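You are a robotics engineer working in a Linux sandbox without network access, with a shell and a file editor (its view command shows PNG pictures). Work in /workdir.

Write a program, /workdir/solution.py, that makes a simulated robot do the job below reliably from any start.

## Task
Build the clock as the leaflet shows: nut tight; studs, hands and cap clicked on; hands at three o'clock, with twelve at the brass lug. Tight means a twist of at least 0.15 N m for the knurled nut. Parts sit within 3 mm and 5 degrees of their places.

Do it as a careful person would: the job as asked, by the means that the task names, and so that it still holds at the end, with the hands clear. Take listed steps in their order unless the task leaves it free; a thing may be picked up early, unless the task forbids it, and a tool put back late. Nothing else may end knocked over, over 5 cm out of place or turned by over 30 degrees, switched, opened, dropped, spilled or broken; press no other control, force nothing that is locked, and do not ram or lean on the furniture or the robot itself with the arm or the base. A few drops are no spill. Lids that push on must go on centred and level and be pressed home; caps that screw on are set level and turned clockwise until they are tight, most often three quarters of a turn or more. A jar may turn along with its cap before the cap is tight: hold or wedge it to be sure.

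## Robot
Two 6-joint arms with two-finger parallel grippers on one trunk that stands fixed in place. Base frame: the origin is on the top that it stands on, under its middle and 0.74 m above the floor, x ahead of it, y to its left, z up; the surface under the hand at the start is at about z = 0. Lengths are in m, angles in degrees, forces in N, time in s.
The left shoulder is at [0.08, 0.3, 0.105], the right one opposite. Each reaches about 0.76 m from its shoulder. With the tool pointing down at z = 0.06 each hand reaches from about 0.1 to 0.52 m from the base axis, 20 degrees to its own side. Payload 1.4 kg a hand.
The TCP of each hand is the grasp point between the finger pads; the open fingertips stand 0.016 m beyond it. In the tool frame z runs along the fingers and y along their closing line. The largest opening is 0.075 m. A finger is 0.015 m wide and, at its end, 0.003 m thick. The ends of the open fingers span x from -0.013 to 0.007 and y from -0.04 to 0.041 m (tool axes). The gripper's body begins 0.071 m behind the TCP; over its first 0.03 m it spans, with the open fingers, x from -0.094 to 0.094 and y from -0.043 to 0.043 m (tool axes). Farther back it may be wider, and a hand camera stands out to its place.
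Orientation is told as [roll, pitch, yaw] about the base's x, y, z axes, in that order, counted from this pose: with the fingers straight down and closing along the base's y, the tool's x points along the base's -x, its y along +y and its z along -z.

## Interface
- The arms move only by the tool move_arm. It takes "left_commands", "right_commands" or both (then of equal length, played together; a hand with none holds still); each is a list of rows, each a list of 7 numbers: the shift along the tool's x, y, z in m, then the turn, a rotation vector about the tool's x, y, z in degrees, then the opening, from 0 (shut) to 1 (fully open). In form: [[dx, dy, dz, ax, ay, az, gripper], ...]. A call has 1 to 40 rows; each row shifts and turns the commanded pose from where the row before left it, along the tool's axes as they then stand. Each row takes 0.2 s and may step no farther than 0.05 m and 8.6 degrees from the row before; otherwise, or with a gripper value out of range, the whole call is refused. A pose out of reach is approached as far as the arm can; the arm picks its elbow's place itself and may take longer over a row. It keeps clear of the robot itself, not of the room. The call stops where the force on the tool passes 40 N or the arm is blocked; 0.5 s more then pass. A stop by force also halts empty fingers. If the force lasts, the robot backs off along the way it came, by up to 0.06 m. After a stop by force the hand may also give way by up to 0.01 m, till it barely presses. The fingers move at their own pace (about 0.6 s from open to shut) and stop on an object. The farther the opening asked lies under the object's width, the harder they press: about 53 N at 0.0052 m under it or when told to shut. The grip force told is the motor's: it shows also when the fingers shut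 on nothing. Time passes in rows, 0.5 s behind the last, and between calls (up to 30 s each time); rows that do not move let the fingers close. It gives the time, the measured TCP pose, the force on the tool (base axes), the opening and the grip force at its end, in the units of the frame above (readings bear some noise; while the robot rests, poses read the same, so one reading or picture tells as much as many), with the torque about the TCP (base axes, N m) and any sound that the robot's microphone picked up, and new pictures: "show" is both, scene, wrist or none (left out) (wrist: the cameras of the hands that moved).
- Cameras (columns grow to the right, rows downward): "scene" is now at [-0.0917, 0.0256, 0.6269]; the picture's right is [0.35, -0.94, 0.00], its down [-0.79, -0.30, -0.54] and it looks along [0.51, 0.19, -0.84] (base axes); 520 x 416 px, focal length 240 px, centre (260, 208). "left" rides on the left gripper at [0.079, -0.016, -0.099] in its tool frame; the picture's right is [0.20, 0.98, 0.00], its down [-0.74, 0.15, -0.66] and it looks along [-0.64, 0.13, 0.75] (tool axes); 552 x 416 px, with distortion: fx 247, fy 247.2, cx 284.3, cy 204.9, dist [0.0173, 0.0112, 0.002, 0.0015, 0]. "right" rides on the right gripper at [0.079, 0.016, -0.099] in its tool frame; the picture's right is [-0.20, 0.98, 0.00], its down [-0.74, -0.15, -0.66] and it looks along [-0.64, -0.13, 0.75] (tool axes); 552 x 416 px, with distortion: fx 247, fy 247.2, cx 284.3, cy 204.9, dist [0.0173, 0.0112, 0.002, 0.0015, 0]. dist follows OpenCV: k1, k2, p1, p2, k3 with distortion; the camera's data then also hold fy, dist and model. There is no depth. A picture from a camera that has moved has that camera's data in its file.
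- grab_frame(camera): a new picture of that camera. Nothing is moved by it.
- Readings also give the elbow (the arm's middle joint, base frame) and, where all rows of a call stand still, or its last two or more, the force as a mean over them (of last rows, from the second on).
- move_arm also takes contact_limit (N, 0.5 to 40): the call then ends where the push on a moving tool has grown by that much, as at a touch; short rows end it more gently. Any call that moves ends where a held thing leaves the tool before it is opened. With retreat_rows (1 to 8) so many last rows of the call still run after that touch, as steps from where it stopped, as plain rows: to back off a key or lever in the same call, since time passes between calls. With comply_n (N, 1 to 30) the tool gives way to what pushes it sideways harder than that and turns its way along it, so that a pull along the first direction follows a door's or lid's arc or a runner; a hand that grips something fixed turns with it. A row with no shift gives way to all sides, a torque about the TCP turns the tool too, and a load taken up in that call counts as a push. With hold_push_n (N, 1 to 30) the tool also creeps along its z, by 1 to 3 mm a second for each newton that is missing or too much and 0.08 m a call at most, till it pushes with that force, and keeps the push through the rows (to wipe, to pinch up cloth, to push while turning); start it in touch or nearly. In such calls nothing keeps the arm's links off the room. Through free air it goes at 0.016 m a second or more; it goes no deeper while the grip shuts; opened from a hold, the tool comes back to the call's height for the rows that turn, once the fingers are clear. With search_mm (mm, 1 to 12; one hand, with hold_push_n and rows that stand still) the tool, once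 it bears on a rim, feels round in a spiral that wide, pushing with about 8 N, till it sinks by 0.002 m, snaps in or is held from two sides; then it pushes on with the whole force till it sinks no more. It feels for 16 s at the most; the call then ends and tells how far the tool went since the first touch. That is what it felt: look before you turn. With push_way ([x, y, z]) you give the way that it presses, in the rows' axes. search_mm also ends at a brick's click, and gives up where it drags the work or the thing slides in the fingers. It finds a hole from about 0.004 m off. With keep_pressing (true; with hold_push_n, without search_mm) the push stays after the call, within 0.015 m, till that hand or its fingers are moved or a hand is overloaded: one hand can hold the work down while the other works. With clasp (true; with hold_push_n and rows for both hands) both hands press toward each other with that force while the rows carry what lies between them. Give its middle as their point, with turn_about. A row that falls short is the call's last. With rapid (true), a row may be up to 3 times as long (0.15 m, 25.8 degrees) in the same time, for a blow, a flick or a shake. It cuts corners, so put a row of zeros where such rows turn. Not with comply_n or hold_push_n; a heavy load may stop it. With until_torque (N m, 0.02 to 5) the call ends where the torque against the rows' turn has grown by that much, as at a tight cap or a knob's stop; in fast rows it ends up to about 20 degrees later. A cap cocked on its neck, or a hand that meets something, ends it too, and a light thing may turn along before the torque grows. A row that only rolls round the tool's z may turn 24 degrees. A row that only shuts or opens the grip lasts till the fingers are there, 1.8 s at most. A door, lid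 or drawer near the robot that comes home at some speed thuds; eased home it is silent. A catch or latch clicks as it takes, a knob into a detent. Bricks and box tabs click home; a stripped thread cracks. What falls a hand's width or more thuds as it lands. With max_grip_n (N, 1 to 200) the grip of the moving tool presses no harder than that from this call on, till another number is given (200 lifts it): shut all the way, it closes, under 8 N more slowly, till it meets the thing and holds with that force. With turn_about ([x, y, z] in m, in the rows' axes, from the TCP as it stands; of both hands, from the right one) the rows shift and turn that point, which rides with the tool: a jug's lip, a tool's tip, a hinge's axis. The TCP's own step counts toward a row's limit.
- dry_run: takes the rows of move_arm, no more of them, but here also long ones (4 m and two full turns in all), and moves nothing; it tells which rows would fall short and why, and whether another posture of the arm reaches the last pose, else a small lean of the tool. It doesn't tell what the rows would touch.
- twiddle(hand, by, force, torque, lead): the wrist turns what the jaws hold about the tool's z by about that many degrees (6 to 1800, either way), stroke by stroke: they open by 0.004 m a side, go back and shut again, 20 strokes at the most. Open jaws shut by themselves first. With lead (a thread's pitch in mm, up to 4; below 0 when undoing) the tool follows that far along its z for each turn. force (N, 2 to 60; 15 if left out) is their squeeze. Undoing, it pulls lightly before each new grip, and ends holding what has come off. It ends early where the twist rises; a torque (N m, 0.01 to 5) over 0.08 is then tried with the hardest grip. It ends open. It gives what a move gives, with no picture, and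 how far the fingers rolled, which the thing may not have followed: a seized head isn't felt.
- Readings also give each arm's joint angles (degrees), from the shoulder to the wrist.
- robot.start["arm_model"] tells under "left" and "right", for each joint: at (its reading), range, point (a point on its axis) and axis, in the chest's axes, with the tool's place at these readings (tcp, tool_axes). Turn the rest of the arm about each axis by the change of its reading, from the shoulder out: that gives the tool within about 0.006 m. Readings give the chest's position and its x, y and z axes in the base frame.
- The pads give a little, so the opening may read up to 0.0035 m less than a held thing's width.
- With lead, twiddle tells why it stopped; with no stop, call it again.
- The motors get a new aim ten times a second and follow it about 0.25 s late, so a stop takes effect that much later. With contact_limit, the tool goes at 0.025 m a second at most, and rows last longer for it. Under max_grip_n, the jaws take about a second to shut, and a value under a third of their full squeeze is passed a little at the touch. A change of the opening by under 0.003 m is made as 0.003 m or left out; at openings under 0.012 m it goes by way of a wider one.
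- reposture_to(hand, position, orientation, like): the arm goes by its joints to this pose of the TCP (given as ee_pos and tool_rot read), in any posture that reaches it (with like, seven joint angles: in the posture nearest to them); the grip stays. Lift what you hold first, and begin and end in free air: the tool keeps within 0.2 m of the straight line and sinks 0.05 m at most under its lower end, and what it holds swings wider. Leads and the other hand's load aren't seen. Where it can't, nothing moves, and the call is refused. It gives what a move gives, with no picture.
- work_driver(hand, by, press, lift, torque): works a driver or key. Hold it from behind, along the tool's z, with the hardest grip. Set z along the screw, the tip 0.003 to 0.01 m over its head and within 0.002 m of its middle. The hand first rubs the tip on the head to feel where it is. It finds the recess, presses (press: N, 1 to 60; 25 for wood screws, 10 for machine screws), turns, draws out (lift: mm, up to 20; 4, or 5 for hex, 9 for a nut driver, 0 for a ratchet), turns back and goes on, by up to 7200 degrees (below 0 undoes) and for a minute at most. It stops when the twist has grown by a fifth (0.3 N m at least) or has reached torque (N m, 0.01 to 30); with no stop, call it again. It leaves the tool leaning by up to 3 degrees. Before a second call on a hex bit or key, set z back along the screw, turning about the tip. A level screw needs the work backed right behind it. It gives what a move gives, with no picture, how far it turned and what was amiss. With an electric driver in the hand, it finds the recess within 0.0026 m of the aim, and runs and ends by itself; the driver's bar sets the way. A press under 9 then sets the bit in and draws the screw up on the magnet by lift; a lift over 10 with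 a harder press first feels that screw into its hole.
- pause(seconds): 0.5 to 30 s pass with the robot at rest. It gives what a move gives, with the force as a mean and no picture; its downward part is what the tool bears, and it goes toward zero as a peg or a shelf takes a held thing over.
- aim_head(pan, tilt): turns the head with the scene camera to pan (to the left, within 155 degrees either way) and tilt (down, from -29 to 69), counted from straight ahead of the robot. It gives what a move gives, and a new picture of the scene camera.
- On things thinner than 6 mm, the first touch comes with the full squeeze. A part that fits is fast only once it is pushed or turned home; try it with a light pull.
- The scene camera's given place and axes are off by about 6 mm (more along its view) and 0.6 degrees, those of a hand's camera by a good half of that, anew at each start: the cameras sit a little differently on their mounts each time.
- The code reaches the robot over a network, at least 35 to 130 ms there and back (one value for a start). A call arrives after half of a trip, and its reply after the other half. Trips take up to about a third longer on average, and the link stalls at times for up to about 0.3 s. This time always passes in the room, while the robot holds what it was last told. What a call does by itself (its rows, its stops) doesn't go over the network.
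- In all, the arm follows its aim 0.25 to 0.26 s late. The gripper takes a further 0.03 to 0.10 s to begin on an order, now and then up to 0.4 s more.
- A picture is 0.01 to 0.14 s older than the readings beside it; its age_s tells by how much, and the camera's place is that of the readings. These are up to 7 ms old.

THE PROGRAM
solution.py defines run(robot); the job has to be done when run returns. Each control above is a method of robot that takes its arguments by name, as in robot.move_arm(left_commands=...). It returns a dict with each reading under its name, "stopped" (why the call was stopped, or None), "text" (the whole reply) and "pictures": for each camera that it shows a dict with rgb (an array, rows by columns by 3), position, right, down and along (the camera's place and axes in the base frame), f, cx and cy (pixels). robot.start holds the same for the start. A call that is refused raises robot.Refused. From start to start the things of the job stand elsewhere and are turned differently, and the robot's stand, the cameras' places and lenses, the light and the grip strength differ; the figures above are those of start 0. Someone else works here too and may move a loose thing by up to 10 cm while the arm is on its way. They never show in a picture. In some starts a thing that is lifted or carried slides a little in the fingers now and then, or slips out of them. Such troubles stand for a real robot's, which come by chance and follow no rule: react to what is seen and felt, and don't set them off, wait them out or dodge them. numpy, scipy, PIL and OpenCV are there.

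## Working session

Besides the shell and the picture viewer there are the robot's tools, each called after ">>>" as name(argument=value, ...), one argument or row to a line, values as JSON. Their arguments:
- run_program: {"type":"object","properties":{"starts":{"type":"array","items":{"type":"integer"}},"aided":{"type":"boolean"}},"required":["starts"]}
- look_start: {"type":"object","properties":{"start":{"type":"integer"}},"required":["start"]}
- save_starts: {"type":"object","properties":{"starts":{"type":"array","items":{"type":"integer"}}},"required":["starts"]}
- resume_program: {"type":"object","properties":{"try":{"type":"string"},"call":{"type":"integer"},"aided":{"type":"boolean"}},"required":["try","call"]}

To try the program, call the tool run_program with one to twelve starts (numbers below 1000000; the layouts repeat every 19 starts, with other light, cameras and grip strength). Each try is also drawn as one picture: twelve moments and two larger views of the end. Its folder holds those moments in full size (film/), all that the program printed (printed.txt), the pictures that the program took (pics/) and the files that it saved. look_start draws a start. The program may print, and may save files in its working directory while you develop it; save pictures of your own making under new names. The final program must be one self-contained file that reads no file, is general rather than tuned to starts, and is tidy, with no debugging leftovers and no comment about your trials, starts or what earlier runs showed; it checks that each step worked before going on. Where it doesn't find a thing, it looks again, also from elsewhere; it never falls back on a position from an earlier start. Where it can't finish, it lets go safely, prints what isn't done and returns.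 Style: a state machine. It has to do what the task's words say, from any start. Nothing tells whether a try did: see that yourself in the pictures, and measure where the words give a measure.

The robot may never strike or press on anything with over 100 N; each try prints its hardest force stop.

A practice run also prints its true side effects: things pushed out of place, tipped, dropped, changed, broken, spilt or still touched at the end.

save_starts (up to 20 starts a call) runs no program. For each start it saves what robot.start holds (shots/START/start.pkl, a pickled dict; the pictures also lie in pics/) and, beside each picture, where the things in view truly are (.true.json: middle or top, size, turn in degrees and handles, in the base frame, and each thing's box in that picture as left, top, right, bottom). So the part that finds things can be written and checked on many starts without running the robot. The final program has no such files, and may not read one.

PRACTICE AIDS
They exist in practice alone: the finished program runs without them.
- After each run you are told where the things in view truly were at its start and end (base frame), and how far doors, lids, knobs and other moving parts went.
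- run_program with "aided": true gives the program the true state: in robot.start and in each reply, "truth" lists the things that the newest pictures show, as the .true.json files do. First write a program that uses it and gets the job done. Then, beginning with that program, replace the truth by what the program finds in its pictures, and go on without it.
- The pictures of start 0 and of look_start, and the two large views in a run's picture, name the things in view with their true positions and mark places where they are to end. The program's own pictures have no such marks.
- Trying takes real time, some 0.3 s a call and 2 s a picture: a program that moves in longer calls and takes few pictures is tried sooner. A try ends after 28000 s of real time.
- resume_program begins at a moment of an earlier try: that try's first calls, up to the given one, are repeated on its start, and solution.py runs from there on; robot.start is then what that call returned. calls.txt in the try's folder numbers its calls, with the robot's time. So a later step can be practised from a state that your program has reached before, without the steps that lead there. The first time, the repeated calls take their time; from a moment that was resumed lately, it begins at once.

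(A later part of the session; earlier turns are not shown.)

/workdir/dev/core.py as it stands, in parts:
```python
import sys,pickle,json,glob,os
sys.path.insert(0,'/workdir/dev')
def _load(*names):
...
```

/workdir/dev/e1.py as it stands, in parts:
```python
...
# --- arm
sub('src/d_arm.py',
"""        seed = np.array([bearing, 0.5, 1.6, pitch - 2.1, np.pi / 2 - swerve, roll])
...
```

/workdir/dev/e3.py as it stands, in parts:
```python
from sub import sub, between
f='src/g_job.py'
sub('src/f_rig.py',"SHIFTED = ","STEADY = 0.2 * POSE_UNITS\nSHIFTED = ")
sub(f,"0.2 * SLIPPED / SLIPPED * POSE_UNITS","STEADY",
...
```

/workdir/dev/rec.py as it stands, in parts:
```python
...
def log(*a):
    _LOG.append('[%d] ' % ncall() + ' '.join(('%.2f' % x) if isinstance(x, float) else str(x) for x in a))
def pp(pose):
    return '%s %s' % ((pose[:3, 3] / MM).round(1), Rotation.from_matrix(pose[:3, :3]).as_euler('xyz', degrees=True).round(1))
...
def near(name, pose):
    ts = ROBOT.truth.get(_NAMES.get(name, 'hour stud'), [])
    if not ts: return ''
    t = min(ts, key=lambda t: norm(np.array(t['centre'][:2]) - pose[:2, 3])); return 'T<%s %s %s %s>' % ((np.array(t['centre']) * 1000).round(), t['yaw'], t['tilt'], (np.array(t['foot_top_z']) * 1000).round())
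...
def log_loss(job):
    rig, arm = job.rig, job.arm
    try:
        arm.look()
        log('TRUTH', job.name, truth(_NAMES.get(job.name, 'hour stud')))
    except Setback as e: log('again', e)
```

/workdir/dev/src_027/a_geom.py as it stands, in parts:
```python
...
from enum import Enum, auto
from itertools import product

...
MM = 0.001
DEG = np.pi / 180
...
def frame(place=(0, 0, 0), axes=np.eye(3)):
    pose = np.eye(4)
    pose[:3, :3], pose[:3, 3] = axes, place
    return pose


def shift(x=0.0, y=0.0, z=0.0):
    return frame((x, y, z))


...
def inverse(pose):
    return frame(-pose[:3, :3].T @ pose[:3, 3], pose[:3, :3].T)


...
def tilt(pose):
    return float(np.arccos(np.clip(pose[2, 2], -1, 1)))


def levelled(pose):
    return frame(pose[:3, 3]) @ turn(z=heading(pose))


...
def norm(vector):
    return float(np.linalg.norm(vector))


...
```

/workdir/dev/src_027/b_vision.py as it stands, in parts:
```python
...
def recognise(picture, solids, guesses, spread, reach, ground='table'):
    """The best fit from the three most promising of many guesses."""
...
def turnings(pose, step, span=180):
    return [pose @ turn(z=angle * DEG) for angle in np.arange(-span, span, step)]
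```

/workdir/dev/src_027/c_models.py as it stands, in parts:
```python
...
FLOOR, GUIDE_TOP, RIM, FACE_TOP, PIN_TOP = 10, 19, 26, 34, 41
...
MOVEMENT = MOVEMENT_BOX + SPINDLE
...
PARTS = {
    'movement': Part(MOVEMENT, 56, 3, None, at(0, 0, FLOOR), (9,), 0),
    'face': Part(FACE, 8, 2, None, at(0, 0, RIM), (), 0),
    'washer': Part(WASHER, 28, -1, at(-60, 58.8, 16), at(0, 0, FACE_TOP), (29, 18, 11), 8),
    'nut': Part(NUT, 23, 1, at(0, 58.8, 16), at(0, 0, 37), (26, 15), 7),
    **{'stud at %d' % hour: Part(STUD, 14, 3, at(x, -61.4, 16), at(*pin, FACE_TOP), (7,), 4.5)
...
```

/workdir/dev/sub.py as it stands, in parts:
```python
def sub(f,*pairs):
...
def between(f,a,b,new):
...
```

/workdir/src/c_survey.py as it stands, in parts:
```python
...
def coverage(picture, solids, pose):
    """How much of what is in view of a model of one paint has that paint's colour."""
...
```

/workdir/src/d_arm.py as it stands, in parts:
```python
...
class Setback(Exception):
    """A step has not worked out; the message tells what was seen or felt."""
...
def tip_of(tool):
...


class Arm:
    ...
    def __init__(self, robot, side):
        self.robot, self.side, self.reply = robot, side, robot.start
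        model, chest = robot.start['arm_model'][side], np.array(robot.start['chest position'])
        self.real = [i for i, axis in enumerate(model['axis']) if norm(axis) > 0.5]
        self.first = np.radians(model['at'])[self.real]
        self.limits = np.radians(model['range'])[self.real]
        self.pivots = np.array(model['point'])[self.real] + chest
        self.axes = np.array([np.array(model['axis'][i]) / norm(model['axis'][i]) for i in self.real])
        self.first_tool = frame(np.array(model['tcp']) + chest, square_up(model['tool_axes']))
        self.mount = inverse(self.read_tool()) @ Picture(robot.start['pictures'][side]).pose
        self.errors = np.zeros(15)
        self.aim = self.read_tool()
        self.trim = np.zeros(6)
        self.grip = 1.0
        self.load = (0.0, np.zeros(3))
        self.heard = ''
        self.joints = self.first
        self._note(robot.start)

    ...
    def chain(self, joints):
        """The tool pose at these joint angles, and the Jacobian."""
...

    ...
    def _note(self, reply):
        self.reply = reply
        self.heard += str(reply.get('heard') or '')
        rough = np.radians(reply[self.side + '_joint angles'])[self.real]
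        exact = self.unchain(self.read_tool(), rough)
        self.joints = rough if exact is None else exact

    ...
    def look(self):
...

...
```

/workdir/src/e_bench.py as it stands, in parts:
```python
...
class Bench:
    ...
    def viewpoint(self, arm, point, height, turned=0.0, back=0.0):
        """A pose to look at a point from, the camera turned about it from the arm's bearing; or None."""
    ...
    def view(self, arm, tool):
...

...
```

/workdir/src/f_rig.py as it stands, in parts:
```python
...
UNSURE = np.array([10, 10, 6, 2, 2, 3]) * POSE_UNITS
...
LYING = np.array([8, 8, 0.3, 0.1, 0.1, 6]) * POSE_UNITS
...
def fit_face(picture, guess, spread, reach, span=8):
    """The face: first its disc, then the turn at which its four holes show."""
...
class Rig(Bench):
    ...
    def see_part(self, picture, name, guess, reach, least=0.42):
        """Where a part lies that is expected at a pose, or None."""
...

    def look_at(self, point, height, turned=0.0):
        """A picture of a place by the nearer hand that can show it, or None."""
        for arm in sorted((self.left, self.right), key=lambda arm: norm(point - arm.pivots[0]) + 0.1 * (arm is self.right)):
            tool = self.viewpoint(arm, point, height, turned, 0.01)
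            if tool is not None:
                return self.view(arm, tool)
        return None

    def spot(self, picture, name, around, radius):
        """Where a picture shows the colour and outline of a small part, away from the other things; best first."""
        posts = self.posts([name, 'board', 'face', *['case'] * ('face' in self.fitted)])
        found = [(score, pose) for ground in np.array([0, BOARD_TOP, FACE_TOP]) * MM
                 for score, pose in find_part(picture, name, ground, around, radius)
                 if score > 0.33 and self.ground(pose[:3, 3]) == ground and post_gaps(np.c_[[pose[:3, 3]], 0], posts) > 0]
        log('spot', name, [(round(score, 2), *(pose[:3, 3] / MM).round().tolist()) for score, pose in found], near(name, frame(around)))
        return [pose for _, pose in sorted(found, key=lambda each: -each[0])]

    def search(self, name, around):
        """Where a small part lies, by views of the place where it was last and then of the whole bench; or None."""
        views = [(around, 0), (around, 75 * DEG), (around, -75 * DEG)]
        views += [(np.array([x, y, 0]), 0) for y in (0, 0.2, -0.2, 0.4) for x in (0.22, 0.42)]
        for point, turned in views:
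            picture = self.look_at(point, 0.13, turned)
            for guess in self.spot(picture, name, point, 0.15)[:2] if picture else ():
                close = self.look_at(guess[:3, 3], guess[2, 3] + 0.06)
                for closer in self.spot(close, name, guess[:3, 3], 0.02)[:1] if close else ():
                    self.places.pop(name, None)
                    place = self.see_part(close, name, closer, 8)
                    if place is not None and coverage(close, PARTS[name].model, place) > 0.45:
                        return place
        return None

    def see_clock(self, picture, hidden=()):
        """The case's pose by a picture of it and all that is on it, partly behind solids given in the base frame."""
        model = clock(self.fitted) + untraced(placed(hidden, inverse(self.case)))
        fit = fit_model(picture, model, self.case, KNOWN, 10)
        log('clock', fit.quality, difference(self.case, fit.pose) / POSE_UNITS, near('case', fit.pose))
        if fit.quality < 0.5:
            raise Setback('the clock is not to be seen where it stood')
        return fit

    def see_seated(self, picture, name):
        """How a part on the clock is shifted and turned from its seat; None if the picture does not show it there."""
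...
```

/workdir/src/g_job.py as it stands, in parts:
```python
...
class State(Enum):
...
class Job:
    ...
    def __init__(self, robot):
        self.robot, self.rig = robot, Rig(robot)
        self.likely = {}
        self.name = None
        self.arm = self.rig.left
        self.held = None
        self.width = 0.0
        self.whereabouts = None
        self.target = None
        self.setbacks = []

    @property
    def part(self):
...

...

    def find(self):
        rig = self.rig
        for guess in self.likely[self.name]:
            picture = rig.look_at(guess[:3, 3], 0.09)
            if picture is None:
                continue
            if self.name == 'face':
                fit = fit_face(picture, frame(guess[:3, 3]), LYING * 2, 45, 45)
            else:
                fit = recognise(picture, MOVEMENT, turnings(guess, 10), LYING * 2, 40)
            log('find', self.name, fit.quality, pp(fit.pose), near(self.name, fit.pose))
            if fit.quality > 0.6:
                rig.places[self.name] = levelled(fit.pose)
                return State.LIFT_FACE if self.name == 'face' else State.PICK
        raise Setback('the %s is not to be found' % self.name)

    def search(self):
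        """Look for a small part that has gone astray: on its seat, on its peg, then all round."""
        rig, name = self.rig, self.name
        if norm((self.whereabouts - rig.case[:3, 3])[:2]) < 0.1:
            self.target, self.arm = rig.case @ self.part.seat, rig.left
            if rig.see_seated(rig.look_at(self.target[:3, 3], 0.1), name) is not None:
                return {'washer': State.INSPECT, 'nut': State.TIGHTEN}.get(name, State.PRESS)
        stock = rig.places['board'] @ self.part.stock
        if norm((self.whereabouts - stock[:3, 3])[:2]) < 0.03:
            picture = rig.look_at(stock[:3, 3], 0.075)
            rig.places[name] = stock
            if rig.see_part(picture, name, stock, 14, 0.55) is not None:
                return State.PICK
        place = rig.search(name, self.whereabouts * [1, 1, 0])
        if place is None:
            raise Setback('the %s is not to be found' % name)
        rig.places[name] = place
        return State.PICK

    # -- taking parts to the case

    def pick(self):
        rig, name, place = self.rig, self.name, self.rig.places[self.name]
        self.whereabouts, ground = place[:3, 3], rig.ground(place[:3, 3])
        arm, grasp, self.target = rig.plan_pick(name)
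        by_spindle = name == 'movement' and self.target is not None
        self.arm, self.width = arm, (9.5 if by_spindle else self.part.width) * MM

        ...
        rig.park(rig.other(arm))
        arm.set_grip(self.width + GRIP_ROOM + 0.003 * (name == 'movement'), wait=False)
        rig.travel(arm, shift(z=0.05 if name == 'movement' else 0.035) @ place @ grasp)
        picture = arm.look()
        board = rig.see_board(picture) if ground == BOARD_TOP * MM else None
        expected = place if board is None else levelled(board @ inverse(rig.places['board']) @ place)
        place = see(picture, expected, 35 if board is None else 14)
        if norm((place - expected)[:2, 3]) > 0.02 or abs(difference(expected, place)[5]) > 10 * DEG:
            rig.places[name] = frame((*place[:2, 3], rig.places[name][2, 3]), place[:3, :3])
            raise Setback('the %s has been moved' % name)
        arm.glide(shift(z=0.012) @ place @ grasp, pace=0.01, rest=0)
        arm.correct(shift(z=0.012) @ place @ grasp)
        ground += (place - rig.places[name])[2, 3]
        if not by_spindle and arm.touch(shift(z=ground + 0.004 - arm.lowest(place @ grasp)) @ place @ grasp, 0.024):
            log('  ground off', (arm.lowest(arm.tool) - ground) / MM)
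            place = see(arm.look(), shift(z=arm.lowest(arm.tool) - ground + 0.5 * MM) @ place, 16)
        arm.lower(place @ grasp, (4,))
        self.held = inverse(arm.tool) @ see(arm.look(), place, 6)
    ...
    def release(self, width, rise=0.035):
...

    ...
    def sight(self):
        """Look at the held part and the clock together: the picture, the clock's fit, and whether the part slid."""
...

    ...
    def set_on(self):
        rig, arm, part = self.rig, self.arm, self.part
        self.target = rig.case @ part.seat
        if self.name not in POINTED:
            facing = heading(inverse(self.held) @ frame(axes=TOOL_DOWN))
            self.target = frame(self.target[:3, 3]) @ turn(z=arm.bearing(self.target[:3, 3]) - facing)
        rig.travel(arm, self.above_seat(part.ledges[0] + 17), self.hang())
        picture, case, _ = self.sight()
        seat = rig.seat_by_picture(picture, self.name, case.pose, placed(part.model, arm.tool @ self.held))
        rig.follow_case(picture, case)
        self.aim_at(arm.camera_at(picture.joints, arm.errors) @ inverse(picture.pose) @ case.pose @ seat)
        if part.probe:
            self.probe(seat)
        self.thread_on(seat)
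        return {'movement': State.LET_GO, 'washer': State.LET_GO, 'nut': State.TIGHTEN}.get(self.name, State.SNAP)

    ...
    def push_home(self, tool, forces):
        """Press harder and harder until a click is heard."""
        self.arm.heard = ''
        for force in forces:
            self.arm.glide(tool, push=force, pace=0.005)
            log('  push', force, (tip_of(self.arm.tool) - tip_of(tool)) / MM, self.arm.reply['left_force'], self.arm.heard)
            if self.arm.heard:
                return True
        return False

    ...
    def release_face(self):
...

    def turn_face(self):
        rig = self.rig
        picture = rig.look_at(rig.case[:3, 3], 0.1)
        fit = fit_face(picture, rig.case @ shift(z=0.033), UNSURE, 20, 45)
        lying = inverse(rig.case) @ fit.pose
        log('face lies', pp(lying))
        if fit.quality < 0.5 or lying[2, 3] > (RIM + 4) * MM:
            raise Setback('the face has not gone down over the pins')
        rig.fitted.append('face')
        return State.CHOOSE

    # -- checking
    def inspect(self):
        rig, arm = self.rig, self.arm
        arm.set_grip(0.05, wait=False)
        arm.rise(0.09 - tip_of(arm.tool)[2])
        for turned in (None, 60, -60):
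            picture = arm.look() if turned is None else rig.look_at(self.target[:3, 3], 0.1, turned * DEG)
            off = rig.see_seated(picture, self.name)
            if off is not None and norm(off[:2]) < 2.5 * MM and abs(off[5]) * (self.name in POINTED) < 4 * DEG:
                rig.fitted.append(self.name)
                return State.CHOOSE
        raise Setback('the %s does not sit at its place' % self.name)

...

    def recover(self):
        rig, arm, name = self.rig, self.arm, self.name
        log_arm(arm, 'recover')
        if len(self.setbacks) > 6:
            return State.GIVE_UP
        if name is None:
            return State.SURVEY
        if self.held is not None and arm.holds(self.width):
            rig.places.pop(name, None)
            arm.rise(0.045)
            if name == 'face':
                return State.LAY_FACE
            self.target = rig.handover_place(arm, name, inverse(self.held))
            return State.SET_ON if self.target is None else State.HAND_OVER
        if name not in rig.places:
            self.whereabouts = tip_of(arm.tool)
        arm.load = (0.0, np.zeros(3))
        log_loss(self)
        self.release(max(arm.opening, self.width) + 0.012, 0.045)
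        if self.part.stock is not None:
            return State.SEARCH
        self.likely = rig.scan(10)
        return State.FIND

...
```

```bash
cd /workdir && python - <<'E'
import sys; sys.path.insert(0,'/workdir/dev')
from sub import *
f='src/f_rig.py'
between(f,"    def look_at","    def spot",'''    def views(self, point, height, turns=(0,)):
        """Pictures of a place from these sides, each by the nearer hand that can show it."""
        arms = sorted((self.left, self.right), key=lambda arm: norm(point - arm.pivots[0]) + 0.1 * (arm is self.right))
        for turned in turns:
            for arm in arms:
                tool = self.viewpoint(arm, point, height, turned * DEG, 0.01)
                if tool is not None:
                    yield self.view(arm, tool)
                    break

''')
between(f,"    def search(self","    def see_clock",'''    def confirm(self, name, guess):
        """The place of a small part by a close look at where it seems to lie, or None."""
        for picture in self.views(guess[:3, 3], guess[2, 3] + 0.06):
            for closer in self.spot(picture, name, guess[:3, 3], 0.02)[:1]:
                place = self.see_part(picture, name, closer, 8)
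                if place is not None and coverage(picture, PARTS[name].model, place) > 0.45:
                    return place
        return None

    def search(self, name, around):
        """Where a small part lies, by views of the place where it was last and then of the whole bench; or None."""
        bench = [(np.array([x, y, 0]), (0,)) for y in (0, 0.2, -0.2, 0.4) for x in (0.22, 0.42)]
        for point, turns in [(around * [1, 1, 0], (0, 75, -75)), *bench]:
            for picture in self.views(point, 0.13, turns):
                for guess in self.spot(picture, name, point, 0.15)[:2]:
                    place = self.confirm(name, guess)
                    if place is not None:
                        return place
        return None

''')
f='src/g_job.py'
between(f,"    def find(self)","    # -- taking parts",'''    def find(self):
        rig = self.rig
        for guess in self.likely[self.name][:3]:
            for picture in rig.views(guess[:3, 3], 0.09):
                if self.name == 'face':
                    fit = fit_face(picture, frame(guess[:3, 3]), LYING * 2, 45, 45)
                else:
                    fit = recognise(picture, MOVEMENT, turnings(guess, 10), LYING * 2, 40)
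                log('find', self.name, fit.quality, pp(fit.pose), near(self.name, fit.pose))
                if fit.quality > 0.6:
                    rig.places[self.name] = levelled(fit.pose)
                    return State.LIFT_FACE if self.name == 'face' else State.PICK
        raise Setback('the %s is not to be found' % self.name)

    def search(self):
        """Look for a small part that has gone astray: on its seat, on its peg, then all round."""
        rig, name = self.rig, self.name
        seat, stock = rig.case @ self.part.seat, rig.places['board'] @ self.part.stock
        rig.places.pop(name, None)
        if norm((self.whereabouts - seat[:3, 3])[:2]) < 0.05:
            if any(rig.see_seated(picture, name) is not None for picture in rig.views(seat[:3, 3], 0.1)):
                self.arm, self.target = rig.left, seat
                return {'washer': State.INSPECT, 'nut': State.TIGHTEN}.get(name, State.PRESS)
        place = None
        if norm((self.whereabouts - stock[:3, 3])[:2]) < 0.03:
            for picture in rig.views(stock[:3, 3], 0.075):
                place = rig.see_part(picture, name, stock, 14, 0.55)
        place = rig.search(name, self.whereabouts) if place is None else frame(stock[:3, 3], place[:3, :3])
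        if place is None:
            raise Setback('the %s is not to be found' % name)
        rig.places[name] = place
        return State.PICK

''')
sub(f,"""            rig.places[name] = frame((*place[:2, 3], rig.places[name][2, 3]), place[:3, :3])
""","",
"""        picture, case, _ = self.sight()
        seat = rig""","""        self.whereabouts = self.target[:3, 3]
        picture, case, _ = self.sight()
        seat = rig""",
"""        if name not in rig.places:
            self.whereabouts = tip_of(arm.tool)
        arm.load = (0.0, np.zeros(3))
        log_loss(self)
        self.release(max(arm.opening, self.width) + 0.012, 0.045)
""","""        if self.held is not None:
            self.whereabouts = tip_of(arm.tool)
        log_loss(self)
        self.back_off()
""",
"""            self.release(max(arm.opening, self.width) + 0.012, 0.045)
        elif""","""            self.back_off()
        elif""",
"""    def recover(self):""","""    def back_off(self):
        \"\"\"Open the fingers and take them out of the way.\"\"\"
        if tilt(self.arm.tool) < 130 * DEG:
            self.release_face()
        else:
            self.release(max(self.arm.opening, self.width) + 0.012, 0.045)

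    def recover(self):""",
"""        picture = rig.look_at(rig.case[:3, 3], 0.1)
        fit = fit_face(picture, rig.case @ shift(z=0.033), UNSURE, 20, 45)
        lying = inverse(rig.case) @ fit.pose
        log('face lies', pp(lying))
        if fit.quality < 0.5 or lying[2, 3] > (RIM + 4) * MM:
            raise Setback('the face has not gone down over the pins')
        rig.fitted.append('face')
        return State.CHOOSE
""","""        for picture in rig.views(rig.case[:3, 3], 0.1, (0, 60)):
            fit = fit_face(picture, rig.case @ shift(z=0.033), UNSURE, 20, 45)
            lying = inverse(rig.case) @ fit.pose
            log('face lies', pp(lying))
            if fit.quality > 0.5 and lying[2, 3] < (RIM + 4) * MM:
                rig.fitted.append('face')
                return State.CHOOSE
        raise Setback('the face has not gone down over the pins')
""",
"""        for turned in (None, 60, -60):
            picture = arm.look() if turned is None else rig.look_at(self.target[:3, 3], 0.1, turned * DEG)
""","""        for picture in chain([arm.look()], rig.views(self.target[:3, 3], 0.1, (60, -60))):
""")
sub('src/a_geom.py',"from itertools import product","from itertools import chain, product")
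E
grep -n "look_at" src/*.py dev/rec.py; sed -n '/def press/,/return State.INSPECT/p' src/g_job.py; python -m pyflakes --version 2>&1 | head -1; dev/build.sh
```

```text
    def press(self):
        arm = self.arm
        top = max(solid.corners[:, 2].max() for solid in self.part.model)
        tool = upright(self.target[:3, 3] + (top + MM) * UP, heading(arm.tool @ frame(axes=TOOL_DOWN)))
        arm.set_grip(0.0095 if self.name in HANDS else 0)
        arm.lower(shift(z=0.005) @ tool, (6,))
        clicked = self.push_home(tool, (10, 20, 26, 31, 35))
        arm.glide(shift(z=0.015) @ tool)
        if not clicked:
            raise Setback('the %s does not click on' % self.name)
        return State.INSPECT
python3.13: No module named pyflakes
```

```bash
cd /workdir && cat runs/027_*/log.txt | grep -o "heard: [^|]*" | sed 's/[0-9.]\+/N/g' | sort | uniq -c; cat runs/027_*/log.txt | grep " push " | grep -i click | awk '{print $3}' | sort | uniq -c;  cat runs/027_start0/log.txt | grep " push " | head -8; cat runs/027_*/log.txt | grep " ~ " | sed 's/^\[[0-9]*\]//; s/[0-9.-]\+/N/g' | cut -c1-170 | sort | uniq -c | sort -rn | head -12
```

```text
     42 heard: snap
[309]   push 8 [ 1.06 -0.58 -0.21] [-1.2, 0.0, 8.9] 
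[310]   push 13 [ 1.17 -0.79 -1.01] [-0.4, -0.9, 13.7] 
[311]   push 18 [ 1.37 -0.79 -2.21] [0.3, -1.2, 16.7] snap
[349]   push 8 [0.36 0.43 0.92] [-1.7, 0.3, 8.1] 
[350]   push 13 [ 0.24  0.65 -0.58] [0.1, -0.6, 12.4] snap
[384]   push 8 [ 0.25 -0.17  1.03] [0.3, -0.8, 9.6] 
[385]   push 13 [ 0.44  0.   -0.26] [-0.9, -0.5, 15.1] snap
[449]   push 8 [-0.    0.24  1.18] [-0.9, -0.8, 8.4] 
     42    ~ move_arm heard: snap
      7    ~ move_arm stopped in row N (left hand): the torque grew by the amount asked; the commanded pose is now the measured one
      4    ~ move_arm the left forearm leant on something, up to N N
      2    ~ move_arm stopped in row N (right hand): the held thing left the tool; the commanded pose is now the measured one
```

```bash
cd /workdir && python - <<'E'
import sys; sys.path.insert(0,'/workdir/dev')
from sub import *
sub('src/d_arm.py',"        self.heard = ''\n","        self.clicked = False\n","        self.heard += str(reply.get('heard') or '')\n","        self.clicked |= any(sound in str(reply.get('heard')) for sound in ('snap', 'click'))\n")
sub('src/g_job.py',"        self.arm.heard = ''\n","","self.arm.reply['left_force'], self.arm.heard)\n            if self.arm.heard:","self.arm.reply['left_force'], self.arm.clicked)\n            if self.arm.clicked:",
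"        self.setbacks = []\n        if self.name is None","        self.setbacks, self.rig.left.clicked = [], False\n        if self.name is None")
E
dev/build.sh
```

```text
(no output)
```

>>> run_program(
  starts=[1,5,6,7,10,16,11,13,14,15,17,18],
  aided=true,
)

```text
start 1: the program ran to its end; ended at 921 s after 649 calls; force stops 0; side effects: none; picture: runs/028_start1/film.png
truly, at the start (base frame, m): clock movement middle [0.462, -0.032, 0.027], turned 131.0 degrees; poured clock face middle [0.325, 0.348, 0.034], turned -82.0 degrees; washer middle [0.358, 0.006, 0.018], turned -83.0 degrees; knurled nut middle [0.365, -0.054, 0.019], turned -83.0 degrees; hour hand middle [0.319, -0.006, 0.019], turned -83.0 degrees; minute hand middle [0.289, -0.093, 0.019], turned 7.0 degrees; centre cap middle [0.372, -0.113, 0.021], turned -83.0 degrees; drying puck middle [0.325, 0.348, 0.015], turned -102.0 degrees; clock case middle [0.357, 0.15, 0.021], turned -90.0 degrees; long frame rail middle [0.332, 0.505, 0.011], turned 0.0 degrees; peg board middle [0.307, -0.06, 0.01], turned -83.0 degrees; short frame rail middle [0.332, 0.554, 0.011], turned 0.0 degrees; clock leaflet middle [0.676, 0.197, 0.133], turned -91.0 degrees; long frame rail middle [0.332, 0.603, 0.011], turned 0.0 degrees; short frame rail middle [0.332, 0.652, 0.011], turned 0.0 degrees
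truly, at the end (base frame, m): poured clock face middle [0.336, 0.152, 0.03], turned -91.0 degrees; washer middle [0.336, 0.152, 0.035], turned -74.0 degrees; knurled nut middle [0.336, 0.152, 0.04], turned 26.0 degrees; hour stud middle [0.4, 0.15, 0.04], turned -48.0 degrees; hour stud middle [0.335, 0.088, 0.04], turned -59.0 degrees; hour stud middle [0.272, 0.153, 0.04], turned -53.0 degrees; hour stud middle [0.338, 0.216, 0.04], turned 56.0 degrees; hour hand middle [0.335, 0.135, 0.048], turned -92.0 degrees; minute hand middle [0.366, 0.152, 0.054], turned -91.0 degrees; centre cap middle [0.336, 0.152, 0.063], turned 34.0 degrees; long frame rail middle [0.332, 0.505, 0.011], turned 0.0 degrees; short frame rail middle [0.332, 0.554, 0.011], turned 0.0 degrees; long frame rail middle [0.332, 0.603, 0.011], turned 0.0 degrees; short frame rail middle [0.332, 0.652, 0.011], turned 0.0 degrees; drying puck middle [0.32, 0.34, 0.015], turned -103.0 degrees; peg board middle [0.306, -0.059, 0.01], turned -83.0 degrees
The clock is built.

start 5: the program ran to its end; ended at 372 s after 224 calls; force stops 1, the hardest at 40 N; side effects: none; picture: runs/028_start5/film.png
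truly, at the start (base frame, m): clock movement middle [0.492, -0.046, 0.027], turned 103.0 degrees; poured clock face middle [0.242, 0.386, 0.034], turned -89.0 degrees; washer middle [0.312, 0.004, 0.018], turned -100.0 degrees; knurled nut middle [0.302, -0.055, 0.019], turned -100.0 degrees; hour hand middle [0.272, 0.004, 0.019], turned -100.0 degrees; minute hand middle [0.218, -0.071, 0.019], turned -10.0 degrees; clock case middle [0.357, 0.15, 0.021], turned -90.0 degrees; long frame rail middle [0.332, 0.505, 0.011], turned 0.0 degrees; clock leaflet middle [0.659, 0.202, 0.133], turned -88.0 degrees; short frame rail middle [0.332, 0.554, 0.011], turned 0.0 degrees; peg board middle [0.244, -0.045, 0.01], turned -100.0 degrees; long frame rail middle [0.332, 0.603, 0.011], turned 0.0 degrees; short frame rail middle [0.332, 0.652, 0.011], turned 0.0 degrees
truly, at the end (base frame, m): clock movement middle [0.334, 0.151, 0.037], turned -90.0 degrees; poured clock face middle [0.338, 0.151, 0.03], turned -90.0 degrees; washer middle [0.338, 0.151, 0.036], turned -85.0 degrees; knurled nut middle [0.338, 0.151, 0.045], turned 97.0 degrees; hour hand middle [0.272, 0.004, 0.019], turned -100.0 degrees; minute hand middle [0.218, -0.071, 0.019], turned -10.0 degrees; centre cap middle [0.291, -0.114, 0.021], turned -100.0 degrees; clock case middle [0.358, 0.151, 0.021], turned -90.0 degrees; peg board middle [0.244, -0.045, 0.01], turned -100.0 degrees; drying puck middle [0.241, 0.384, 0.015], turned -109.0 degrees; clock leaflet middle [0.659, 0.202, 0.133], turned -88.0 degrees; long frame rail middle [0.332, 0.505, 0.011], turned 0.0 degrees; short frame rail middle [0.332, 0.554, 0.011], turned 0.0 degrees
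~~~~^^
  File "solution.py", line 1337, in run
    state = getattr(self, state.name.lower())()
  File "solution.py", line 1601, in tighten
    arm.glide(self.above_seat(3), pace=0.003)
              ~~~~~~~~~~~~~~~^^^
  File "solution.py", line 1514, in above_seat
    return shift(*offset, height * MM) @ self.target @ inverse(self.held)
                                                       ~~~~~~~^^^^^^^^^^^
  File "solution.py", line 45, in inverse
    return frame(-pose[:3, :3].T @ pose[:3, 3], pose[:3, :3].T)
                  ~~~~^^^^^^^^
TypeError: 'NoneType' object is not subscriptable

start 6: the program ran to its end; ended at 1029 s after 693 calls; force stops 0; side effects: none; picture: runs/028_start6/film.png
truly, at the start (base frame, m): clock movement middle [0.467, -0.094, 0.027], turned -7.0 degrees; poured clock face middle [0.386, 0.338, 0.034], turned -80.0 degrees; washer middle [0.274, -0.035, 0.018], turned -82.0 degrees; knurled nut middle [0.282, -0.095, 0.019], turned -82.0 degrees; hour stud middle [0.172, -0.176, 0.022], turned -82.0 degrees; hour hand middle [0.235, -0.047, 0.019], turned -82.0 degrees; minute hand middle [0.207, -0.135, 0.019], turned 8.0 degrees; drying puck middle [0.386, 0.338, 0.015], turned -100.0 degrees; clock case middle [0.357, 0.15, 0.021], turned -90.0 degrees; long frame rail middle [0.332, 0.505, 0.011], turned 0.0 degrees; short frame rail middle [0.332, 0.554, 0.011], turned 0.0 degrees; peg board middle [0.224, -0.102, 0.01], turned -82.0 degrees; clock leaflet middle [0.617, 0.073, 0.133], turned -90.0 degrees; long frame rail middle [0.332, 0.603, 0.011], turned 0.0 degrees; short frame rail middle [0.332, 0.652, 0.011], turned 0.0 degrees
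truly, at the end (base frame, m): poured clock face middle [0.336, 0.152, 0.03], turned -91.0 degrees; washer middle [0.337, 0.152, 0.035], turned -50.0 degrees; knurled nut middle [0.337, 0.152, 0.04], turned 1.0 degrees; hour stud middle [0.401, 0.15, 0.04], turned -32.0 degrees; hour stud middle [0.336, 0.088, 0.04], turned -45.0 degrees; hour stud middle [0.273, 0.153, 0.04], turned 4.0 degrees; hour stud middle [0.338, 0.216, 0.04], turned 12.0 degrees; hour hand middle [0.336, 0.135, 0.048], turned -92.0 degrees; minute hand middle [0.367, 0.152, 0.054], turned -91.0 degrees; centre cap middle [0.337, 0.152, 0.063], turned -41.0 degrees; short frame rail middle [0.332, 0.554, 0.011], turned 0.0 degrees; long frame rail middle [0.332, 0.603, 0.011], turned 0.0 degrees; long frame rail middle [0.344, 0.498, 0.011], turned 0.0 degrees; short frame rail middle [0.332, 0.652, 0.011], turned 0.0 degrees; peg board middle [0.222, -0.101, 0.01], turned -82.0 degrees; drying puck middle [0.383, 0.34, 0.015], turned -101.0 degrees
The clock is built.

start 7: the program ran to its end; ended at 1139 s after 728 calls; force stops 0; side effects: none; picture: runs/028_start7/film.png
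truly, at the start (base frame, m): clock movement middle [0.408, -0.195, 0.027], turned -5.0 degrees; poured clock face middle [0.22, 0.245, 0.034], turned -78.0 degrees; washer middle [0.314, -0.177, 0.018], turned -117.0 degrees; knurled nut middle [0.287, -0.231, 0.019], turned -117.0 degrees; hour hand middle [0.275, -0.166, 0.019], turned -117.0 degrees; minute hand middle [0.202, -0.222, 0.019], turned -27.0 degrees; long frame rail middle [0.282, 0.405, 0.011], turned 0.0 degrees; clock leaflet middle [0.529, 0.122, 0.133], turned -90.0 degrees; peg board middle [0.235, -0.205, 0.01], turned -117.0 degrees; short frame rail middle [0.282, 0.454, 0.011], turned 0.0 degrees; long frame rail middle [0.282, 0.503, 0.011], turned 0.0 degrees; clock case middle [0.307, 0.05, 0.021], turned -90.0 degrees; short frame rail middle [0.282, 0.552, 0.011], turned 0.0 degrees
truly, at the end (base frame, m): poured clock face middle [0.288, 0.051, 0.03], turned -91.0 degrees; washer middle [0.288, 0.051, 0.035], turned -102.0 degrees; knurled nut middle [0.288, 0.051, 0.04], turned -48.0 degrees; hour stud middle [0.352, 0.05, 0.04], turned -27.0 degrees; hour stud middle [0.287, -0.013, 0.04], turned 9.0 degrees; hour stud middle [0.224, 0.052, 0.04], turned -29.0 degrees; hour stud middle [0.289, 0.115, 0.04], turned -110.0 degrees; hour hand middle [0.287, 0.034, 0.048], turned -92.0 degrees; minute hand middle [0.318, 0.05, 0.054], turned -91.0 degrees; centre cap middle [0.288, 0.051, 0.063], turned -25.0 degrees; peg board middle [0.234, -0.206, 0.01], turned -116.0 degrees; short frame rail middle [0.282, 0.552, 0.011], turned 0.0 degrees; long frame rail middle [0.282, 0.503, 0.011], turned 0.0 degrees; short frame rail middle [0.282, 0.454, 0.011], turned 0.0 degrees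; long frame rail middle [0.282, 0.405, 0.011], turned 0.0 degrees; back board middle [0.282, 0.73, 0.016], turned -90.0 degrees
The clock is built.

start 10: the program ran to its end; ended at 1116 s after 757 calls; force stops 0; side effects: none; picture: runs/028_start10/film.png
truly, at the start (base frame, m): clock movement middle [0.148, 0.034, 0.027], turned 43.0 degrees; poured clock face middle [0.25, 0.294, 0.034], turned -105.0 degrees; washer middle [0.432, -0.13, 0.018], turned -95.0 degrees; knurled nut middle [0.427, -0.189, 0.019], turned -95.0 degrees; hour hand middle [0.392, -0.133, 0.019], turned -95.0 degrees; minute hand middle [0.344, -0.212, 0.019], turned -5.0 degrees; centre cap middle [0.421, -0.249, 0.021], turned -95.0 degrees; peg board middle [0.368, -0.184, 0.01], turned -95.0 degrees; long frame rail middle [0.332, 0.455, 0.011], turned 0.0 degrees; clock case middle [0.357, 0.1, 0.021], turned -90.0 degrees; short frame rail middle [0.332, 0.504, 0.011], turned 0.0 degrees; clock leaflet middle [0.615, 0.147, 0.133], turned -79.0 degrees; long frame rail middle [0.332, 0.553, 0.011], turned 0.0 degrees; short frame rail middle [0.332, 0.602, 0.011], turned 0.0 degrees
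truly, at the end (base frame, m): poured clock face middle [0.337, 0.102, 0.03], turned -91.0 degrees; washer middle [0.338, 0.101, 0.035], turned -37.0 degrees; knurled nut middle [0.337, 0.101, 0.04], turned -41.0 degrees; hour stud middle [0.402, 0.1, 0.04], turned 38.0 degrees; hour stud middle [0.336, 0.037, 0.04], turned -52.0 degrees; hour stud middle [0.274, 0.102, 0.04], turned -43.0 degrees; hour stud middle [0.339, 0.165, 0.04], turned -17.0 degrees; hour hand middle [0.337, 0.084, 0.048], turned -92.0 degrees; minute hand middle [0.367, 0.101, 0.054], turned -90.0 degrees; centre cap middle [0.337, 0.101, 0.063], turned -22.0 degrees; peg board middle [0.368, -0.184, 0.01], turned -95.0 degrees; long frame rail middle [0.332, 0.553, 0.011], turned 0.0 degrees; short frame rail middle [0.332, 0.504, 0.011], turned 0.0 degrees; short frame rail middle [0.332, 0.602, 0.011], turned 0.0 degrees; long frame rail middle [0.332, 0.455, 0.011], turned 0.0 degrees; drying puck middle [0.25, 0.293, 0.015], turned -125.0 degrees
The clock is built.

start 16: the program ran to its end; ended at 240 s after 137 calls; force stops 0; side effects: none; picture: runs/028_start16/film.png
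truly, at the start (base frame, m): clock movement middle [0.417, -0.027, 0.027], turned 163.0 degrees; poured clock face middle [0.372, 0.354, 0.034], turned -61.0 degrees; washer middle [0.268, -0.036, 0.018], turned -60.0 degrees; knurled nut middle [0.298, -0.088, 0.019], turned -60.0 degrees; hour hand middle [0.237, -0.062, 0.019], turned -60.0 degrees; minute hand middle [0.243, -0.153, 0.019], turned 30.0 degrees; drying puck middle [0.372, 0.354, 0.015], turned -81.0 degrees; clock case middle [0.357, 0.15, 0.021], turned -90.0 degrees; long frame rail middle [0.332, 0.505, 0.011], turned 0.0 degrees; peg board middle [0.247, -0.117, 0.01], turned -60.0 degrees; short frame rail middle [0.332, 0.554, 0.011], turned 0.0 degrees; clock leaflet middle [0.62, 0.068, 0.133], turned -92.0 degrees; long frame rail middle [0.332, 0.603, 0.011], turned 0.0 degrees; short frame rail middle [0.332, 0.652, 0.011], turned 0.0 degrees
truly, at the end (base frame, m): clock movement middle [0.333, 0.15, 0.037], turned -90.0 degrees; poured clock face middle [0.372, 0.406, 0.028], turned -65.0 degrees; washer middle [0.268, -0.036, 0.018], turned -60.0 degrees; knurled nut middle [0.298, -0.088, 0.019], turned -60.0 degrees; hour stud middle [0.226, -0.205, 0.022], turned -60.0 degrees; hour hand middle [0.237, -0.062, 0.019], turned -60.0 degrees; minute hand middle [0.243, -0.153, 0.019], turned 30.0 degrees; centre cap middle [0.328, -0.14, 0.021], turned -60.0 degrees; long frame rail middle [0.332, 0.505, 0.011], turned 0.0 degrees; short frame rail middle [0.332, 0.554, 0.011], turned 0.0 degrees; long frame rail middle [0.332, 0.603, 0.011], turned 0.0 degrees; short frame rail middle [0.332, 0.652, 0.011], turned 0.0 degrees; peg board middle [0.247, -0.117, 0.01], turned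 -60.0 degrees; drying puck middle [0.372, 0.351, 0.015], turned -81.0 degrees; back board middle [0.332, 0.83, 0.016], turned -90.0 degrees; clock case middle [0.357, 0.15, 0.021], turned -90.0 degrees
Not done: the face is not to be found. Not fitted: face, washer, nut, stud at 12, stud at 3, stud at 6, stud at 9, hour hand, minute hand, cap.

start 11: the program ran to its end; ended at 1301 s after 1050 calls; force stops 0; side effects: none; picture: runs/028_start11/film.png
truly, at the start (base frame, m): clock movement middle [0.5, 0.004, 0.027], turned 25.0 degrees; poured clock face middle [0.387, 0.367, 0.034], turned -99.0 degrees; washer middle [0.354, -0.009, 0.018], turned -71.0 degrees; hour hand middle [0.318, -0.029, 0.019], turned -71.0 degrees; minute hand middle [0.308, -0.12, 0.019], turned 19.0 degrees; centre cap middle [0.393, -0.122, 0.021], turned -71.0 degrees; drying puck middle [0.387, 0.367, 0.015], turned -119.0 degrees; clock case middle [0.357, 0.15, 0.021], turned -90.0 degrees; long frame rail middle [0.332, 0.505, 0.011], turned 0.0 degrees; peg board middle [0.318, -0.085, 0.01], turned -71.0 degrees; short frame rail middle [0.332, 0.554, 0.011], turned 0.0 degrees; long frame rail middle [0.332, 0.603, 0.011], turned 0.0 degrees; clock leaflet middle [0.67, 0.08, 0.133], turned -93.0 degrees; short frame rail middle [0.332, 0.652, 0.011], turned 0.0 degrees
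truly, at the end (base frame, m): clock movement middle [0.333, 0.151, 0.037], turned -91.0 degrees; poured clock face middle [0.337, 0.151, 0.03], turned -91.0 degrees; washer middle [0.337, 0.151, 0.035], turned -60.0 degrees; knurled nut middle [0.337, 0.151, 0.04], turned -2.0 degrees; hour stud middle [0.402, 0.15, 0.04], turned -33.0 degrees; hour stud middle [0.274, 0.152, 0.04], turned 34.0 degrees; hour stud middle [0.339, 0.215, 0.04], turned -3.0 degrees; hour hand middle [0.337, 0.134, 0.048], turned -91.0 degrees; minute hand middle [0.367, 0.15, 0.054], turned -91.0 degrees; centre cap middle [0.182, 0.138, 0.005], turned -124.0 degrees; long frame rail middle [0.332, 0.505, 0.011], turned 0.0 degrees; short frame rail middle [0.332, 0.554, 0.011], turned 0.0 degrees; long frame rail middle [0.332, 0.603, 0.011], turned 0.0 degrees; short frame rail middle [0.332, 0.652, 0.011], turned 0.0 degrees; peg board middle [0.318, -0.085, 0.01], turned -71.0 degrees; drying puck middle [0.387, 0.367, 0.015], turned -119.0 degrees
Not done: the left hand did not get there (stopped in row 3 (left hand): the held thing left the tool; the commanded pose is now the measured one). Not fitted: cap.

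start 13: the program ran to its end; ended at 929 s after 667 calls; force stops 0; side effects: none; picture: runs/028_start13/film.png
truly, at the start (base frame, m): clock movement middle [0.272, -0.272, 0.027], turned 63.0 degrees; poured clock face middle [0.375, 0.345, 0.034], turned -79.0 degrees; washer middle [0.373, 0.004, 0.018], turned -98.0 degrees; knurled nut middle [0.364, -0.056, 0.019], turned -98.0 degrees; hour stud middle [0.243, -0.061, 0.022], turned -98.0 degrees; hour hand middle [0.332, 0.002, 0.019], turned -98.0 degrees; minute hand middle [0.281, -0.074, 0.019], turned -8.0 degrees; drying puck middle [0.375, 0.345, 0.015], turned -99.0 degrees; clock case middle [0.357, 0.15, 0.021], turned -90.0 degrees; clock leaflet middle [0.615, 0.265, 0.133], turned -89.0 degrees; long frame rail middle [0.332, 0.505, 0.011], turned 0.0 degrees; short frame rail middle [0.332, 0.554, 0.011], turned 0.0 degrees; peg board middle [0.306, -0.048, 0.01], turned -98.0 degrees; long frame rail middle [0.332, 0.603, 0.011], turned 0.0 degrees; short frame rail middle [0.332, 0.652, 0.011], turned 0.0 degrees
truly, at the end (base frame, m): poured clock face middle [0.338, 0.151, 0.03], turned -91.0 degrees; washer middle [0.339, 0.151, 0.035], turned -160.0 degrees; knurled nut middle [0.338, 0.151, 0.04], turned -50.0 degrees; hour stud middle [0.402, 0.15, 0.04], turned -66.0 degrees; hour stud middle [0.336, 0.087, 0.04], turned -75.0 degrees; hour stud middle [0.274, 0.152, 0.04], turned -68.0 degrees; hour stud middle [0.339, 0.215, 0.04], turned 43.0 degrees; hour hand middle [0.338, 0.134, 0.048], turned -91.0 degrees; minute hand middle [0.368, 0.15, 0.054], turned -91.0 degrees; centre cap middle [0.338, 0.151, 0.063], turned -55.0 degrees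; short frame rail middle [0.332, 0.554, 0.011], turned 0.0 degrees; long frame rail middle [0.332, 0.505, 0.011], turned 0.0 degrees; long frame rail middle [0.332, 0.603, 0.011], turned 0.0 degrees; short frame rail middle [0.332, 0.652, 0.011], turned 0.0 degrees; peg board middle [0.306, -0.047, 0.01], turned -98.0 degrees; drying puck middle [0.372, 0.338, 0.015], turned -99.0 degrees
The clock is built.

start 14: the program ran to its end; ended at 947 s after 637 calls; force stops 0; side effects: none; picture: runs/028_start14/film.png
truly, at the start (base frame, m): clock movement middle [0.476, 0.007, 0.027], turned 138.0 degrees; poured clock face middle [0.328, 0.367, 0.034], turned -105.0 degrees; washer middle [0.307, 0.006, 0.018], turned -74.0 degrees; knurled nut middle [0.324, -0.052, 0.019], turned -74.0 degrees; hour hand middle [0.271, -0.012, 0.019], turned -74.0 degrees; minute hand middle [0.255, -0.103, 0.019], turned 16.0 degrees; drying puck middle [0.328, 0.367, 0.015], turned -125.0 degrees; clock case middle [0.357, 0.15, 0.021], turned -90.0 degrees; long frame rail middle [0.332, 0.505, 0.011], turned 0.0 degrees; short frame rail middle [0.332, 0.554, 0.011], turned 0.0 degrees; peg board middle [0.268, -0.068, 0.01], turned -74.0 degrees; long frame rail middle [0.332, 0.603, 0.011], turned 0.0 degrees; short frame rail middle [0.332, 0.652, 0.011], turned 0.0 degrees; clock leaflet middle [0.666, 0.025, 0.133], turned -88.0 degrees
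truly, at the end (base frame, m): poured clock face middle [0.337, 0.151, 0.03], turned -91.0 degrees; washer middle [0.338, 0.152, 0.035], turned -57.0 degrees; knurled nut middle [0.338, 0.151, 0.04], turned 31.0 degrees; hour stud middle [0.402, 0.15, 0.04], turned -30.0 degrees; hour stud middle [0.336, 0.087, 0.04], turned -43.0 degrees; hour stud middle [0.274, 0.152, 0.04], turned 22.0 degrees; hour stud middle [0.339, 0.215, 0.04], turned 44.0 degrees; hour hand middle [0.337, 0.134, 0.048], turned -91.0 degrees; minute hand middle [0.368, 0.151, 0.054], turned -91.0 degrees; centre cap middle [0.338, 0.151, 0.063], turned 41.0 degrees; long frame rail middle [0.332, 0.505, 0.011], turned 0.0 degrees; short frame rail middle [0.332, 0.554, 0.011], turned 0.0 degrees; long frame rail middle [0.332, 0.603, 0.011], turned 0.0 degrees; short frame rail middle [0.332, 0.652, 0.011], turned 0.0 degrees; drying puck middle [0.327, 0.365, 0.015], turned -126.0 degrees; peg board middle [0.268, -0.068, 0.01], turned -74.0 degrees
The clock is built.

start 15: the program ran to its end; ended at 829 s after 577 calls; force stops 0; side effects: none; picture: runs/028_start15/film.png
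truly, at the start (base frame, m): clock movement middle [0.163, -0.226, 0.027], turned 16.0 degrees; poured clock face middle [0.283, 0.364, 0.034], turned -103.0 degrees; washer middle [0.329, -0.009, 0.018], turned -102.0 degrees; knurled nut middle [0.317, -0.068, 0.019], turned -102.0 degrees; hour hand middle [0.289, -0.008, 0.019], turned -102.0 degrees; minute hand middle [0.233, -0.081, 0.019], turned -12.0 degrees; clock case middle [0.307, 0.15, 0.021], turned -90.0 degrees; long frame rail middle [0.282, 0.505, 0.011], turned 0.0 degrees; clock leaflet middle [0.563, 0.092, 0.133], turned -81.0 degrees; short frame rail middle [0.282, 0.554, 0.011], turned 0.0 degrees; peg board middle [0.26, -0.056, 0.01], turned -102.0 degrees; long frame rail middle [0.282, 0.603, 0.011], turned 0.0 degrees; short frame rail middle [0.282, 0.652, 0.011], turned 0.0 degrees
truly, at the end (base frame, m): poured clock face middle [0.287, 0.152, 0.03], turned -91.0 degrees; washer middle [0.287, 0.153, 0.035], turned -108.0 degrees; knurled nut middle [0.287, 0.152, 0.04], turned -109.0 degrees; hour stud middle [0.351, 0.15, 0.04], turned -66.0 degrees; hour stud middle [0.286, 0.087, 0.04], turned -78.0 degrees; hour stud middle [0.223, 0.153, 0.04], turned -72.0 degrees; hour stud middle [0.288, 0.215, 0.04], turned -46.0 degrees; hour hand middle [0.286, 0.135, 0.048], turned -92.0 degrees; minute hand middle [0.317, 0.152, 0.054], turned -91.0 degrees; centre cap middle [0.287, 0.152, 0.063], turned 31.0 degrees; long frame rail middle [0.282, 0.505, 0.011], turned 0.0 degrees; short frame rail middle [0.282, 0.554, 0.011], turned 0.0 degrees; long frame rail middle [0.282, 0.603, 0.011], turned 0.0 degrees; short frame rail middle [0.282, 0.652, 0.011], turned 0.0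 degrees; drying puck middle [0.284, 0.359, 0.015], turned -122.0 degrees; peg board middle [0.259, -0.056, 0.01], turned -101.0 degrees
The clock is built.

start 17: the program ran to its end; ended at 1062 s after 707 calls; force stops 0; side effects: none; picture: runs/028_start17/film.png
truly, at the start (base frame, m): clock movement middle [0.405, -0.12, 0.027], turned -138.0 degrees; poured clock face middle [0.265, 0.317, 0.034], turned -78.0 degrees; washer middle [0.317, -0.104, 0.018], turned -91.0 degrees; knurled nut middle [0.316, -0.164, 0.019], turned -91.0 degrees; hour hand middle [0.277, -0.111, 0.019], turned -91.0 degrees; minute hand middle [0.236, -0.193, 0.019], turned -1.0 degrees; long frame rail middle [0.332, 0.455, 0.011], turned 0.0 degrees; clock leaflet middle [0.608, 0.203, 0.133], turned -102.0 degrees; peg board middle [0.258, -0.163, 0.01], turned -91.0 degrees; clock case middle [0.357, 0.1, 0.021], turned -90.0 degrees; short frame rail middle [0.332, 0.504, 0.011], turned 0.0 degrees; long frame rail middle [0.332, 0.553, 0.011], turned 0.0 degrees; short frame rail middle [0.332, 0.602, 0.011], turned 0.0 degrees
truly, at the end (base frame, m): poured clock face middle [0.336, 0.102, 0.03], turned -91.0 degrees; washer middle [0.337, 0.103, 0.035], turned -103.0 degrees; knurled nut middle [0.336, 0.102, 0.04], turned -22.0 degrees; hour stud middle [0.4, 0.1, 0.04], turned -51.0 degrees; hour stud middle [0.335, 0.038, 0.04], turned -107.0 degrees; hour stud middle [0.272, 0.103, 0.04], turned -41.0 degrees; hour stud middle [0.338, 0.166, 0.04], turned -43.0 degrees; hour hand middle [0.34, 0.086, 0.048], turned -77.0 degrees; minute hand middle [0.366, 0.101, 0.054], turned -92.0 degrees; centre cap middle [0.336, 0.102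, 0.063], turned -14.0 degrees; peg board middle [0.257, -0.163, 0.01], turned -91.0 degrees; long frame rail middle [0.332, 0.553, 0.011], turned 0.0 degrees; short frame rail middle [0.332, 0.504, 0.011], turned 0.0 degrees; long frame rail middle [0.332, 0.455, 0.011], turned 0.0 degrees; short frame rail middle [0.332, 0.602, 0.011], turned 0.0 degrees; drying puck middle [0.265, 0.313, 0.015], turned -97.0 degrees
The clock is built.

start 18: the program ran to its end; ended at 945 s after 697 calls; force stops 0; side effects: none; picture: runs/028_start18/film.png
truly, at the start (base frame, m): clock movement middle [0.394, -0.043, 0.027], turned 42.0 degrees; poured clock face middle [0.246, 0.358, 0.034], turned -64.0 degrees; washer middle [0.234, -0.012, 0.018], turned -105.0 degrees; knurled nut middle [0.218, -0.07, 0.019], turned -105.0 degrees; hour hand middle [0.194, -0.008, 0.019], turned -105.0 degrees; minute hand middle [0.133, -0.078, 0.019], turned -15.0 degrees; clock case middle [0.307, 0.15, 0.021], turned -90.0 degrees; clock leaflet middle [0.582, 0.173, 0.133], turned -94.0 degrees; long frame rail middle [0.282, 0.505, 0.011], turned 0.0 degrees; short frame rail middle [0.282, 0.554, 0.011], turned 0.0 degrees; long frame rail middle [0.282, 0.603, 0.011], turned 0.0 degrees; peg board middle [0.162, -0.054, 0.01], turned -105.0 degrees; short frame rail middle [0.282, 0.652, 0.011], turned 0.0 degrees
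truly, at the end (base frame, m): poured clock face middle [0.287, 0.151, 0.03], turned -91.0 degrees; washer middle [0.286, 0.151, 0.035], turned -80.0 degrees; knurled nut middle [0.287, 0.151, 0.04], turned -84.0 degrees; hour stud middle [0.351, 0.15, 0.04], turned -54.0 degrees; hour stud middle [0.286, 0.087, 0.04], turned -66.0 degrees; hour stud middle [0.223, 0.152, 0.04], turned -167.0 degrees; hour stud middle [0.288, 0.215, 0.04], turned -130.0 degrees; hour hand middle [0.287, 0.134, 0.048], turned -91.0 degrees; minute hand middle [0.317, 0.151, 0.054], turned -91.0 degrees; centre cap middle [0.287, 0.151, 0.063], turned 9.0 degrees; short frame rail middle [0.282, 0.554, 0.011], turned 0.0 degrees; long frame rail middle [0.282, 0.505, 0.011], turned 0.0 degrees; long frame rail middle [0.282, 0.603, 0.011], turned 0.0 degrees; short frame rail middle [0.282, 0.652, 0.011], turned 0.0 degrees; drying puck middle [0.246, 0.355, 0.015], turned -84.0 degrees; peg board middle [0.162, -0.054, 0.01], turned -105.0 degrees
The clock is built.
```

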